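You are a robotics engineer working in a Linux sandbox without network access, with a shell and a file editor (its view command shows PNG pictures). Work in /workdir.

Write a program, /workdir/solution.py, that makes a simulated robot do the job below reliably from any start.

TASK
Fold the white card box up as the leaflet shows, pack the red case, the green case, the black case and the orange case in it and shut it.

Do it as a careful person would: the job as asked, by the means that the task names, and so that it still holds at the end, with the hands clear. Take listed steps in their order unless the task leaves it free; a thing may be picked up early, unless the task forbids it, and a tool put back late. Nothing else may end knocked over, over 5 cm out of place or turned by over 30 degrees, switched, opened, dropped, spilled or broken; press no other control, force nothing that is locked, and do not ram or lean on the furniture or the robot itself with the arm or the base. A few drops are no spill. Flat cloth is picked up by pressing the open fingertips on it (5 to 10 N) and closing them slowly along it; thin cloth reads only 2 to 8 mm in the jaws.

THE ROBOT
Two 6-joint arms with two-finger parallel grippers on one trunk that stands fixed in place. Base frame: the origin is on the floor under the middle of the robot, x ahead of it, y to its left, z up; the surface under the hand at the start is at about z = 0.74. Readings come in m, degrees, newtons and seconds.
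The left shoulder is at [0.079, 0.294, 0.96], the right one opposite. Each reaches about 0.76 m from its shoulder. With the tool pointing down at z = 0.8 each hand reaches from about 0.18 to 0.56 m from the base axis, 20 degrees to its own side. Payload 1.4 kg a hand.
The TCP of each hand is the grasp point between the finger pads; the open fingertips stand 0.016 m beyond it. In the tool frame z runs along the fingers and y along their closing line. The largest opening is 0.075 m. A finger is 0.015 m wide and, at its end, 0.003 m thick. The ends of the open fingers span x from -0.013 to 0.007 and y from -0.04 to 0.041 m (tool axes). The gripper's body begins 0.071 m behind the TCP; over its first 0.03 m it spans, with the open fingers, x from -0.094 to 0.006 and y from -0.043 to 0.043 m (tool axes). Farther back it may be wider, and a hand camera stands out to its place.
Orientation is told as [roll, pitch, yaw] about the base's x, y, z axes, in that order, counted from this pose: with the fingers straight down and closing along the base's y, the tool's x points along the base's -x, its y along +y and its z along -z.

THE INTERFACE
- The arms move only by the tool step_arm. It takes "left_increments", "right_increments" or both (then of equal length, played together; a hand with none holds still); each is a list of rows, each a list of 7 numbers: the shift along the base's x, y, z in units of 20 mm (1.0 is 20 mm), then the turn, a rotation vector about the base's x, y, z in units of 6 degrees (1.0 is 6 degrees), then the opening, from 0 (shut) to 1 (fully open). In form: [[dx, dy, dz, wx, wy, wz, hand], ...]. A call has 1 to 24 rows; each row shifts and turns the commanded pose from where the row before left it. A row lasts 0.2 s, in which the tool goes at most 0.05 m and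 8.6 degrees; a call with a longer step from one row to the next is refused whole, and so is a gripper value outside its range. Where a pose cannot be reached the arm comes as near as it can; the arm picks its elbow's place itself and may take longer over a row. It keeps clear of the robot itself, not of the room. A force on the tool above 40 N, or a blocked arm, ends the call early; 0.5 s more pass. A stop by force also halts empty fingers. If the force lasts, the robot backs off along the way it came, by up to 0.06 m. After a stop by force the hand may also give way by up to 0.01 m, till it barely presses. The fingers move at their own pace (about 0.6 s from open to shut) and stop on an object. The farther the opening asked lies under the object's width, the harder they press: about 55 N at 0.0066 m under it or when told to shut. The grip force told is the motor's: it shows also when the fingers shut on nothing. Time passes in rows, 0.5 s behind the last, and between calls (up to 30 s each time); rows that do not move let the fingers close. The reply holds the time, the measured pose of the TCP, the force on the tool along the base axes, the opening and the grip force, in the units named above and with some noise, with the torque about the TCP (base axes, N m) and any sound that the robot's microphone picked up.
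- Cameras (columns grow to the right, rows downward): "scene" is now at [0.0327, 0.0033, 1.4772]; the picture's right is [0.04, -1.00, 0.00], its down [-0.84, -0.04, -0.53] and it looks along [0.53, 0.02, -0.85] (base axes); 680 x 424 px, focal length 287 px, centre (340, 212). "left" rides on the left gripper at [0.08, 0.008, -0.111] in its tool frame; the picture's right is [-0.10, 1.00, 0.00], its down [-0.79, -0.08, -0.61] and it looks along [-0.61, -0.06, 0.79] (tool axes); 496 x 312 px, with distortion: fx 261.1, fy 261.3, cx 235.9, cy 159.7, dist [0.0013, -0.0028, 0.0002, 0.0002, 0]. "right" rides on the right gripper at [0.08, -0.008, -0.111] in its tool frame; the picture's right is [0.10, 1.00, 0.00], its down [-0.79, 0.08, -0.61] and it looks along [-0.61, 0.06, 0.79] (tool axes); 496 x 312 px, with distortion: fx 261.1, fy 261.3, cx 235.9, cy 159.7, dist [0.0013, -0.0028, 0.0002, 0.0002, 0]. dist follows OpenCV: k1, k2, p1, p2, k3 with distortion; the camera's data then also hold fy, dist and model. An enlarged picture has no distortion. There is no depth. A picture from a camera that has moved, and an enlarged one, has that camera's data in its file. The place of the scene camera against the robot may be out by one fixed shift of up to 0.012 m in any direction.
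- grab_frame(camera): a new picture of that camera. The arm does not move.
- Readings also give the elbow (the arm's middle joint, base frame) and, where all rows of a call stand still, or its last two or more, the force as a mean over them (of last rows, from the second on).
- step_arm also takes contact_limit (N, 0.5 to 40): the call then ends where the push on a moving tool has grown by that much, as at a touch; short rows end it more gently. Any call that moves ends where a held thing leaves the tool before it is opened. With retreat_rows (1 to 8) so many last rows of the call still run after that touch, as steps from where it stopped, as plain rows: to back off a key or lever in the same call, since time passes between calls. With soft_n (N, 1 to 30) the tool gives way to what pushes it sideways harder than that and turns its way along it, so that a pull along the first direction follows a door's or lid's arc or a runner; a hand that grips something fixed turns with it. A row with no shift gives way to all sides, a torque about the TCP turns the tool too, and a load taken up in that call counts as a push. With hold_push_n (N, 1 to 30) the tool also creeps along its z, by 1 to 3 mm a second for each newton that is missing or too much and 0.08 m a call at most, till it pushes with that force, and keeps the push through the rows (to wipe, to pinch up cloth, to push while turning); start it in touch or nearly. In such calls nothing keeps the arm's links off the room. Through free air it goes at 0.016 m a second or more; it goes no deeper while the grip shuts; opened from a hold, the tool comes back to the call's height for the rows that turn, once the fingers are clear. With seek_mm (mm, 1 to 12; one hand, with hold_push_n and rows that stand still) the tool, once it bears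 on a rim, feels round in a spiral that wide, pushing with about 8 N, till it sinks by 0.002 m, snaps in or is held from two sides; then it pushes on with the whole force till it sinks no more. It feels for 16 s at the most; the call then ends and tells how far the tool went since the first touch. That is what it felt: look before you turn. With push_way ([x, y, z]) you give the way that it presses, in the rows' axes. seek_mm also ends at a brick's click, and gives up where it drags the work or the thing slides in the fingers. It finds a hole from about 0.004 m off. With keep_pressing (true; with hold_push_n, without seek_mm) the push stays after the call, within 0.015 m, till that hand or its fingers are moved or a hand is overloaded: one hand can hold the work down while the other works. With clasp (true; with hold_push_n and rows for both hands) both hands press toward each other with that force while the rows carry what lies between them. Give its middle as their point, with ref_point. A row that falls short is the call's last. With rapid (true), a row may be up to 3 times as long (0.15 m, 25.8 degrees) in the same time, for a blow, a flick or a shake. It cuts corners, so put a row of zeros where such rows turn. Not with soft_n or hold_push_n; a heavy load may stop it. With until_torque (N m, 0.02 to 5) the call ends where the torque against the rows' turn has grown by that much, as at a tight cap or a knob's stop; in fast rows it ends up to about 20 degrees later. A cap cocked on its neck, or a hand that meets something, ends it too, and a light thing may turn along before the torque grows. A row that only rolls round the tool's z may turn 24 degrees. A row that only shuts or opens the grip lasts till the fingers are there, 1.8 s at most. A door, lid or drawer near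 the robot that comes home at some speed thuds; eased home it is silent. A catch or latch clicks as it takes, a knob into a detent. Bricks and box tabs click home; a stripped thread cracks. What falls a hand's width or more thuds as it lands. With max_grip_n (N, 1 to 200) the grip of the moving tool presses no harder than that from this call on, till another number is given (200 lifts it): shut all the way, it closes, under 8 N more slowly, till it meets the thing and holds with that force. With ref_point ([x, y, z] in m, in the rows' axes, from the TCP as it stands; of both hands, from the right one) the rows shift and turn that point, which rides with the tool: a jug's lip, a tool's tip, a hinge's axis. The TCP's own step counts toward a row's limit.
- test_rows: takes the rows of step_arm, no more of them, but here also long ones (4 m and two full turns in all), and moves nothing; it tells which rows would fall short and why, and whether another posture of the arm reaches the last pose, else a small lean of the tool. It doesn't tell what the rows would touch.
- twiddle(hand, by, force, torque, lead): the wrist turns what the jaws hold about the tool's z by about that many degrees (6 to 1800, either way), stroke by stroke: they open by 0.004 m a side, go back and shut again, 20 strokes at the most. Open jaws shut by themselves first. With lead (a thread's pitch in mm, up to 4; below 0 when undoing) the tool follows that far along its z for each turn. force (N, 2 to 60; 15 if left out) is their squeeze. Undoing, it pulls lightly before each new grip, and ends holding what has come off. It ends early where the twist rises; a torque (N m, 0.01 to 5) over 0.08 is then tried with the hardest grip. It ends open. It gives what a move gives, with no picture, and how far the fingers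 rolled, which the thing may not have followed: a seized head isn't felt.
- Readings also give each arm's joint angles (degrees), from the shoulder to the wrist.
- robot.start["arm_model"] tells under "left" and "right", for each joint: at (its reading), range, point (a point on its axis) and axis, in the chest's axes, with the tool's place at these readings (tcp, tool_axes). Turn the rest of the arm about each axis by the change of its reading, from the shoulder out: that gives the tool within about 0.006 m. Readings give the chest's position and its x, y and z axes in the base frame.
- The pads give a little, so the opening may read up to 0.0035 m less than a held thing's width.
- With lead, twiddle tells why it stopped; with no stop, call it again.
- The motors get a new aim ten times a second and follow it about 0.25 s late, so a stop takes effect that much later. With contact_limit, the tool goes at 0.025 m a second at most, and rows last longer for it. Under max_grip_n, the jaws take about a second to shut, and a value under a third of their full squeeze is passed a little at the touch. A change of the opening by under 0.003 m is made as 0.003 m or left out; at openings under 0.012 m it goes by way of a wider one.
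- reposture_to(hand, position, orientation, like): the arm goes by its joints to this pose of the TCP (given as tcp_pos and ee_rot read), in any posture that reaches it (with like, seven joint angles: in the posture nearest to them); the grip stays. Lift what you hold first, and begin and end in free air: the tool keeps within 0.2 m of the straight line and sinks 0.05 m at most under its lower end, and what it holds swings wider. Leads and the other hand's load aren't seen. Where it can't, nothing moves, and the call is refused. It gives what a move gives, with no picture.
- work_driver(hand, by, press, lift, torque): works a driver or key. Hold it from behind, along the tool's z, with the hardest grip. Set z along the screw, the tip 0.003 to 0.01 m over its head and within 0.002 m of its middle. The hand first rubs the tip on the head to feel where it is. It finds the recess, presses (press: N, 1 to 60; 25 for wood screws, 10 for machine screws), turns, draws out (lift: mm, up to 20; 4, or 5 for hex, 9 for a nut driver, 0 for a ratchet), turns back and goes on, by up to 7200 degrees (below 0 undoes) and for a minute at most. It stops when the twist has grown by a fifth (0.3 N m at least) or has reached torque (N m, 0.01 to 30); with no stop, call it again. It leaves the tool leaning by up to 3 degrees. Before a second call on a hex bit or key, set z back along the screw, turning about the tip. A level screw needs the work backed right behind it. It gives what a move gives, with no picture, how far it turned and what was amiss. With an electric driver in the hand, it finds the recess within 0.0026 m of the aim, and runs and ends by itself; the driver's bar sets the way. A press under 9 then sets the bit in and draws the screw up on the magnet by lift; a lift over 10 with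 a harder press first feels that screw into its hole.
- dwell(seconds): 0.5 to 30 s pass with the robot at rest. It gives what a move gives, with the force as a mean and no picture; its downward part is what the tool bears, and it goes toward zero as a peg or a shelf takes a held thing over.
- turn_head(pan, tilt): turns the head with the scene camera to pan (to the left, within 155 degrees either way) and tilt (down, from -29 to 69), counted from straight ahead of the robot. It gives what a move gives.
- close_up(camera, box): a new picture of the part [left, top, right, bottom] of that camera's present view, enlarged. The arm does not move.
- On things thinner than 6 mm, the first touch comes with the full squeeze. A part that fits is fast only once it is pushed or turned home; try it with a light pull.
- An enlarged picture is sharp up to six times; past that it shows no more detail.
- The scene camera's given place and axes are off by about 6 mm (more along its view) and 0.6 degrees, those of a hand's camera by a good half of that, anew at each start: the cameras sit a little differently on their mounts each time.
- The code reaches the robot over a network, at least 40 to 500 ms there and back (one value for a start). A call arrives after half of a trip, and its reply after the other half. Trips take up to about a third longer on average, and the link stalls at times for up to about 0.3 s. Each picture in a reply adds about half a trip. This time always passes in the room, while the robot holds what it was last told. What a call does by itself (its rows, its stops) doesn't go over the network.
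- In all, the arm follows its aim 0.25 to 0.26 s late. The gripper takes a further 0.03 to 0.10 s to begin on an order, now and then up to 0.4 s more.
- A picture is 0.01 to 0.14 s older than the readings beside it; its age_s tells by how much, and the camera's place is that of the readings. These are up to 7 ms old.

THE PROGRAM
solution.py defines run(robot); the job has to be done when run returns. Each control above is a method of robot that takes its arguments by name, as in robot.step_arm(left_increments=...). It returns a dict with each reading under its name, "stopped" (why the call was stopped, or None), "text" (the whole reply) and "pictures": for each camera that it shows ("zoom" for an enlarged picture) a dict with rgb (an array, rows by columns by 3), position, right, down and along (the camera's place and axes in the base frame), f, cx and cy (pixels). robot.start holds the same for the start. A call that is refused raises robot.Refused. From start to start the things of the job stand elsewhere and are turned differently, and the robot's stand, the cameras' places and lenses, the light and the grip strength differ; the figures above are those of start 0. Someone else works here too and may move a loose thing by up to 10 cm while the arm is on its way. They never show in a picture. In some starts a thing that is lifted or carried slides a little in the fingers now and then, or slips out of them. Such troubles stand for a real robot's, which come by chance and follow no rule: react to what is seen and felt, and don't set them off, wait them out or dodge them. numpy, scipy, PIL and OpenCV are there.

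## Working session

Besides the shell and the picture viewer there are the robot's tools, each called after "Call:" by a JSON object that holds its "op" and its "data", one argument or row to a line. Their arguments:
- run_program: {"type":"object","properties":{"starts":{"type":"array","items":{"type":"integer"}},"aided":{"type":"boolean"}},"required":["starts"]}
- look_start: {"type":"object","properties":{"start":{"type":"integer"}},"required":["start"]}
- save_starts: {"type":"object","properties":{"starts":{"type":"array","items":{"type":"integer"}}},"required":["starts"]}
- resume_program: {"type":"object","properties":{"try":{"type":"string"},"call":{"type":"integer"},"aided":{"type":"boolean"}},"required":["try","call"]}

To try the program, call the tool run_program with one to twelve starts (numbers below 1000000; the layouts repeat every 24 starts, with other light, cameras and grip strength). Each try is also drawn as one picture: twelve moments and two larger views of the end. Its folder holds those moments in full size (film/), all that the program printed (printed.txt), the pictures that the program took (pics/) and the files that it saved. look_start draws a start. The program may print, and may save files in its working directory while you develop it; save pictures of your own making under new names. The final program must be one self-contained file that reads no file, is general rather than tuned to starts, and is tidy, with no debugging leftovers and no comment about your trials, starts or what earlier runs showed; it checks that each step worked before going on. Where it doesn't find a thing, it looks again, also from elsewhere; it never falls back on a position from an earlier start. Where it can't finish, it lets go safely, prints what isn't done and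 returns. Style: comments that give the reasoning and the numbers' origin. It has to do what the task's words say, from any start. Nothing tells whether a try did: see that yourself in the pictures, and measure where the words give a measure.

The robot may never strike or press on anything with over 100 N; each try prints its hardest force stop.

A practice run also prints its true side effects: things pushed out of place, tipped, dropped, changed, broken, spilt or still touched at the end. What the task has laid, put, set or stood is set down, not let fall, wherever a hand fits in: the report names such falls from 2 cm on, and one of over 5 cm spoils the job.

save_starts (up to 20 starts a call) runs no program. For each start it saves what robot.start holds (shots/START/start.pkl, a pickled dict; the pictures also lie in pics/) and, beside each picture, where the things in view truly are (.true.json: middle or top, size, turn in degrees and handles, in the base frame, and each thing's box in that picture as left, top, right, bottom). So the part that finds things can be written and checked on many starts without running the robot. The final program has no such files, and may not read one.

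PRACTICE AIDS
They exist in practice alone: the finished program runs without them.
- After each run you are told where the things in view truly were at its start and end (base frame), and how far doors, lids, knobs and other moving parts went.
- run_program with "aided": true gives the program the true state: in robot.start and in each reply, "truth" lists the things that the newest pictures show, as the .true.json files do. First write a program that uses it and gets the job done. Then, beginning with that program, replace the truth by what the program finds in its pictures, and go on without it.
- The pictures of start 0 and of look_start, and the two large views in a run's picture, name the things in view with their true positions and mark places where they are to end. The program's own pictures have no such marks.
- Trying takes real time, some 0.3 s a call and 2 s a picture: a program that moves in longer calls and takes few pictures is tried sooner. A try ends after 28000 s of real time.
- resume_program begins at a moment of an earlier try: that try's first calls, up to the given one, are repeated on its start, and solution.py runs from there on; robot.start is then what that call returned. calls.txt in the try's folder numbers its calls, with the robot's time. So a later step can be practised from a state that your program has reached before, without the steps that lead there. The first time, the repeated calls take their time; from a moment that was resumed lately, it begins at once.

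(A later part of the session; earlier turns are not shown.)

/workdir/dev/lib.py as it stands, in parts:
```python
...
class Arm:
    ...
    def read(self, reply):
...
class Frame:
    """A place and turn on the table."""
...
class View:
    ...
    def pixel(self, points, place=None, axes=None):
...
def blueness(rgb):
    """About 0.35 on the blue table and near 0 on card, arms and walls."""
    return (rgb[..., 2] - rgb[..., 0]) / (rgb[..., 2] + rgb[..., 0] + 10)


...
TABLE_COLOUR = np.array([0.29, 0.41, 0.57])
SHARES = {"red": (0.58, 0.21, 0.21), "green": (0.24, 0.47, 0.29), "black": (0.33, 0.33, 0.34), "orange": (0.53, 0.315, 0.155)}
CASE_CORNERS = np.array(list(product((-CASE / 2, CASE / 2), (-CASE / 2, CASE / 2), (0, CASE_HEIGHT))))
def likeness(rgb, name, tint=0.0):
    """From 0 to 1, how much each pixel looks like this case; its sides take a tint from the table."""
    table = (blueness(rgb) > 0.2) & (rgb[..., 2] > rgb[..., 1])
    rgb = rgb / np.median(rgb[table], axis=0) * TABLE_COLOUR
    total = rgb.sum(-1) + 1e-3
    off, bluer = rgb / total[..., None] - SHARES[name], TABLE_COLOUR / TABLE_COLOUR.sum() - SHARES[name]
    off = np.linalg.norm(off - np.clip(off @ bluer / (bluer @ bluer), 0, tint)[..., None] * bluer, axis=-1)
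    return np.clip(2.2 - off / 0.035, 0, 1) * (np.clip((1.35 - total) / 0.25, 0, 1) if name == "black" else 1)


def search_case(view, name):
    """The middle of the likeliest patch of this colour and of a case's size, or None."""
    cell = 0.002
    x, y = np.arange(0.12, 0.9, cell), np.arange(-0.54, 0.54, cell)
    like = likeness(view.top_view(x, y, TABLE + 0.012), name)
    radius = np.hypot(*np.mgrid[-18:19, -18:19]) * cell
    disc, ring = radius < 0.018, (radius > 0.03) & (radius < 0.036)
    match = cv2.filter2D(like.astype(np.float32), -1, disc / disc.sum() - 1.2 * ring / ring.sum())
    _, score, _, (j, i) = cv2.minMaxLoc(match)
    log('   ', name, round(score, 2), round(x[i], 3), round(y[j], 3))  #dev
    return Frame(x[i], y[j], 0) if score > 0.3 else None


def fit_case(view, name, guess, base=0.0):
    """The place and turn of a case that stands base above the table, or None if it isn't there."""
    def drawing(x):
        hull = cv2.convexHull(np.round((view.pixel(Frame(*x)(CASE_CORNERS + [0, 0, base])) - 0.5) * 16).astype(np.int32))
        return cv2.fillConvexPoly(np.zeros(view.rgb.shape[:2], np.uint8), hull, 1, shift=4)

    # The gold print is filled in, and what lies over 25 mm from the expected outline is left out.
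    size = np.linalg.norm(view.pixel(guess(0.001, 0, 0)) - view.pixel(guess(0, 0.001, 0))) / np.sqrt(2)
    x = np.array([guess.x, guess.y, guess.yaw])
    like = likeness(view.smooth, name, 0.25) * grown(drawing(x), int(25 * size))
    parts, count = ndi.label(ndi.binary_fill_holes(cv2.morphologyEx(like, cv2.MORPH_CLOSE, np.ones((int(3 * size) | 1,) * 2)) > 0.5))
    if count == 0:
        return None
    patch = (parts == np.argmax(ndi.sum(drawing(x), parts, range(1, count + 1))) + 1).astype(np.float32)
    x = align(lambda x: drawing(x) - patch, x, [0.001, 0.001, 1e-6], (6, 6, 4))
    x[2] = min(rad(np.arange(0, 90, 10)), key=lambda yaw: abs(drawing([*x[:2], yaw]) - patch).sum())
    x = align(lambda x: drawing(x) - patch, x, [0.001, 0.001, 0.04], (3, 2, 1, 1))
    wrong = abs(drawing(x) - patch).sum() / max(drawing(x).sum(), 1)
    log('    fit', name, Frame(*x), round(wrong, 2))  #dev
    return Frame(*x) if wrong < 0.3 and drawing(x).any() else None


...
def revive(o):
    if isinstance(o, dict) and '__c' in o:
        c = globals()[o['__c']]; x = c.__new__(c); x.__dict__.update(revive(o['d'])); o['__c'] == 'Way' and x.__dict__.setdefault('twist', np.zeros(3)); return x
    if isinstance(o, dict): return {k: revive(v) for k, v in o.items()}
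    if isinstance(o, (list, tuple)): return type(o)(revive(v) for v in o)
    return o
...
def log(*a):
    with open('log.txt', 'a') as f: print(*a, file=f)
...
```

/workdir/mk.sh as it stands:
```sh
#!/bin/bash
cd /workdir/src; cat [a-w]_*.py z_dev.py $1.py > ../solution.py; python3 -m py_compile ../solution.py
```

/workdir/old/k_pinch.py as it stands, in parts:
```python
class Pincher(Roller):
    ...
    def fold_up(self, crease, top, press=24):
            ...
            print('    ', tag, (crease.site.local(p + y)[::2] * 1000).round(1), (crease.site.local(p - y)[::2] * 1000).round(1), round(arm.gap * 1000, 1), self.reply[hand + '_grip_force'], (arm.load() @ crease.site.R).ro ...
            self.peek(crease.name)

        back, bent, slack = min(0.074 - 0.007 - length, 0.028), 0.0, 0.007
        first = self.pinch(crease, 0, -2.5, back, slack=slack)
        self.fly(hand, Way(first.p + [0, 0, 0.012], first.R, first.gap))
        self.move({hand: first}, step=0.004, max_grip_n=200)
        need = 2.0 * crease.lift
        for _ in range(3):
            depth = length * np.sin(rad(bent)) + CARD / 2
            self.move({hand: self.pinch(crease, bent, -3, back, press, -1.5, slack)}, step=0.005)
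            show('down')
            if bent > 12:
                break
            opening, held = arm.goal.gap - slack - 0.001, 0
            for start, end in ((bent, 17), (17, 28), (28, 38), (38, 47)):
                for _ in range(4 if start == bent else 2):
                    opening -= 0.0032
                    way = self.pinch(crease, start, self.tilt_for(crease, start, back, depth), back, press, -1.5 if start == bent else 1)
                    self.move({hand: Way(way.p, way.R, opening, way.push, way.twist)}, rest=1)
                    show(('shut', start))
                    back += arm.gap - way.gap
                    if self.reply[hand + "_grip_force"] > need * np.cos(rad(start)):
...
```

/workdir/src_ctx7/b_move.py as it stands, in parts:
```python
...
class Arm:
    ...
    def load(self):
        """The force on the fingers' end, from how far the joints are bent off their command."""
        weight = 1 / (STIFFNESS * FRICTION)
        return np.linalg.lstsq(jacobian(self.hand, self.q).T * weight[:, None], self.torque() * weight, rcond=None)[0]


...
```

View /workdir/pics/m.png

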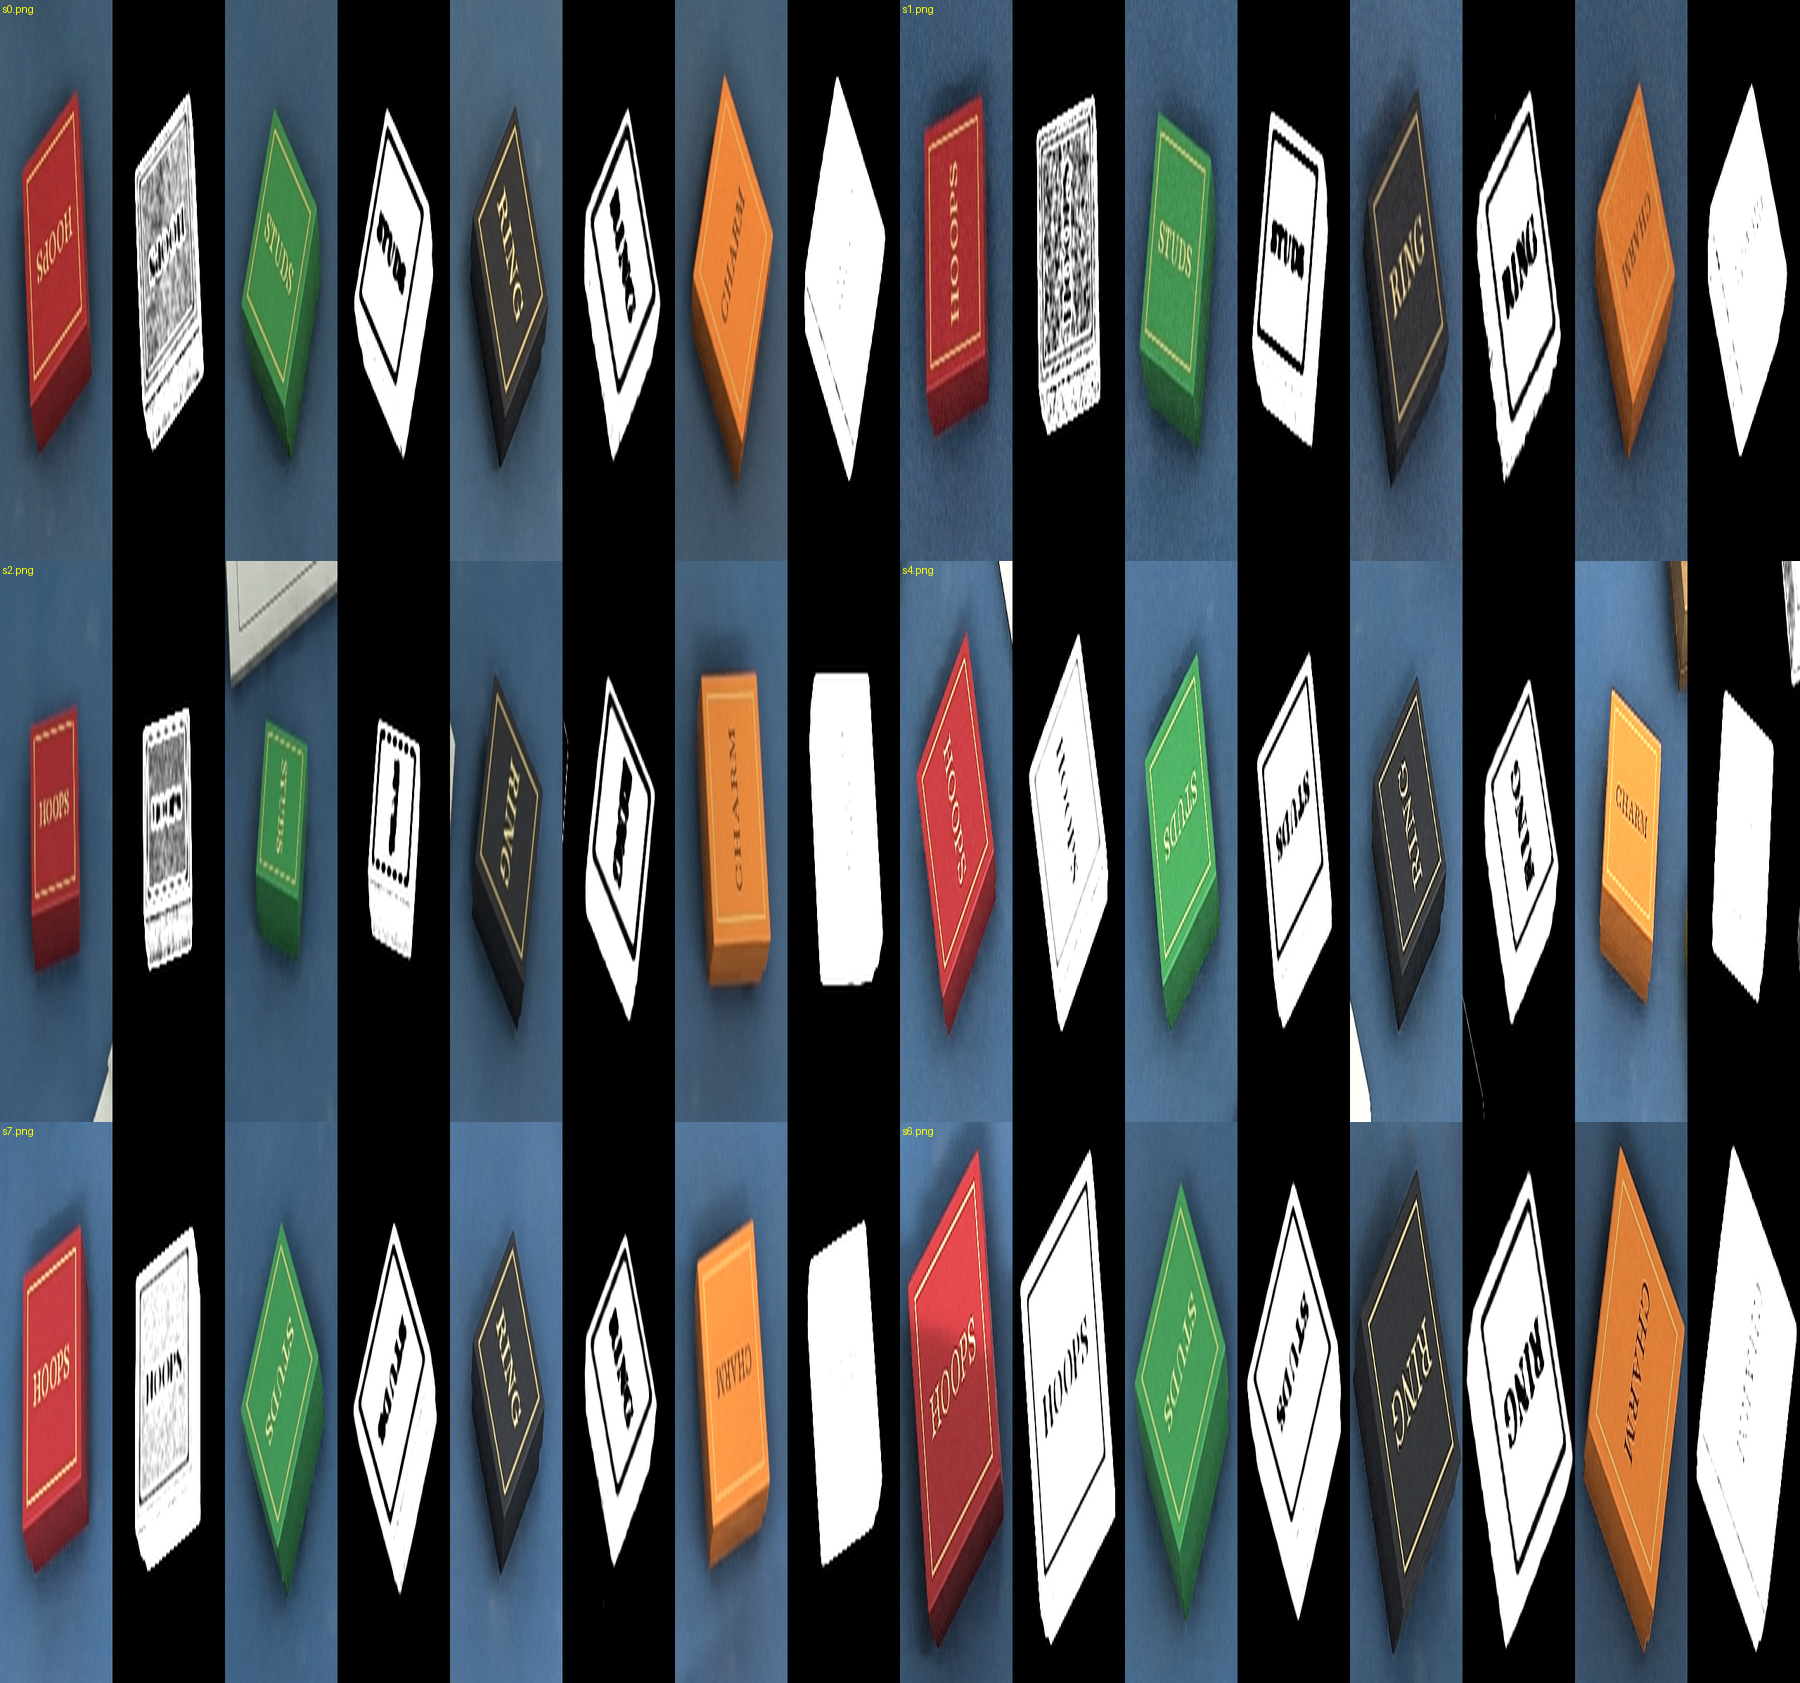

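```bash
cd /workdir; python3 - <<'E'
p='/workdir/src/e_sight.py'; s=open(p).read()
s=s.replace('"red": (0.58, 0.21, 0.21)','"red": (0.615, 0.19, 0.195)')
s=s.replace('''    return np.clip(2.2 - off / 0.035, 0, 1) * (np.clip((1.35 - total) / 0.25, 0, 1) if name == "black" else 1)
''','''    return np.clip(2.2 - off / 0.035, 0, 1) * (np.clip((1.35 - total) / 0.25, 0, 1) if name == "black" else 1)
''')
s=s.replace('''    """The middle of the likeliest patch of this colour and of a case's size, or None."""''','''    """The middles of the likeliest patches of this colour and of a case's size."""''')
s=s.replace('''    _, score, _, (j, i) = cv2.minMaxLoc(match)
    log('   ', name, round(score, 2), round(x[i], 3), round(y[j], 3))  #dev
    return Frame(x[i], y[j], 0) if score > 0.3 else None
''','''    for _ in range(3):
        _, score, _, (j, i) = cv2.minMaxLoc(match)
        log('   ', name, round(score, 2), round(x[i], 3), round(y[j], 3))  #dev
        if score > 0.3:
            yield Frame(x[i], y[j], 0)
        cv2.circle(match, (j, i), 16, 0, -1)
''')
s=s.replace("wrong < 0.3 and","wrong < 0.22 and")
open(p,'w').write(s)
E
./mk.sh x0; cp solution.py dev/lib.py
cat > dev/t_blk.py <<'E'
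import sys,time,pickle,glob; sys.path.insert(0,'/workdir/dev')
import lib
from lib import *
for s in (0,1,2,3,4,5,6,7,9,10):
  d=f'/workdir/runs/084_start{s}/'; out=[]; row=[]
  lib.log=lambda *a: out.append(f'f{a[-1]}' if a[0].strip()=='fit' else a[2])
  L=lambda n: revive(pickle.load(open(d+n+'.pkl','rb')))
  v=L('full')['view']; z=L('area')['view']
  for n in SHARES:
    out.append('|')
    for g in search_case(v,n):
        c=fit_case(z,n,g)
        if n=='orange':
            rgb=z.smooth; table = (blueness(rgb) > 0.2) & (rgb[..., 2] > rgb[..., 1]); m=rgb / np.median(rgb[table], axis=0) * TABLE_COLOUR
            uv=np.clip(z.pixel(g(0,0,.015)).astype(int),5,[670,410]); out.append(f'[{np.median(m[uv[1]-5:uv[1]+5,uv[0]-5:uv[0]+5].sum(-1)):.1f}]')
  print(s,*out)
E
python3 dev/t_blk.py
```

```text
0 | 0.71 f0.18 0.0 0.0 | 1.0 f0.11 0.49 f0.8 0.42 | 0.92 f0.2 0.71 f0.82 0.65 | 0.94 f0.11 [1.9] 0.19 0.0
1 | 0.68 f0.16 0.0 0.0 | 1.0 f0.12 0.57 f1.5 0.54 f1.06 | 0.86 f0.17 0.7 f0.67 0.68 f0.58 | 0.99 f0.11 [1.9] 0.2 0.01
2 | 0.65 f0.18 0.0 0.0 | 0.99 f0.14 0.74 f1.01 0.59 f1.8 | 0.99 f0.18 0.64 0.63 f0.99 | 1.0 f0.14 [1.9] 0.18 0.01
3 | 0.6 f0.18 0.0 0.0 | 0.99 f0.15 0.34 f0.84 0.33 f0.85 | 0.95 f0.19 0.55 0.53 | 1.0 f0.11 [2.0] 0.16 0.0
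4 | 0.58 f0.14 0.0 0.0 | 0.98 f0.08 0.69 f1.21 0.49 f1.96 | 0.99 f0.2 0.66 0.64 f0.73 | 0.88 f0.11 [1.9] 0.18 0.0
5 | 0.58 f0.16 0.0 0.0 | 0.98 f0.09 0.4 f0.74 0.32 f0.86 | 0.92 f0.17 0.74 f0.71 0.67 | 1.0 f0.13 [2.0] 0.16 0.0
6 | 0.72 f0.15 0.0 0.0 | 1.0 f0.12 0.0 0.0 | 0.98 f0.16 0.61 0.58 f0.68 | 0.97 f0.06 [2.1] 0.16 0.0
7 | 0.64 f0.19 0.0 0.0 | 0.99 f0.14 0.32 f0.74 0.3 | 0.99 f0.25 0.59 0.56 f0.78 | 0.99 f0.13 [1.8] 0.18 0.01
9 | 0.6 f0.18 0.0 0.0 | 0.98 f0.11 0.53 f1.89 0.49 | 0.95 f0.17 0.76 f0.53 0.75 | 0.99 f0.16 [1.8] 0.19 0.0
10 | 0.59 f0.22 0.0 0.0 | 1.0 f0.15 0.58 f0.89 0.5 f1.82 | 0.92 f0.17 0.86 f0.27 0.78 | 0.91 f0.16 [1.8] 0.18 0.0
```

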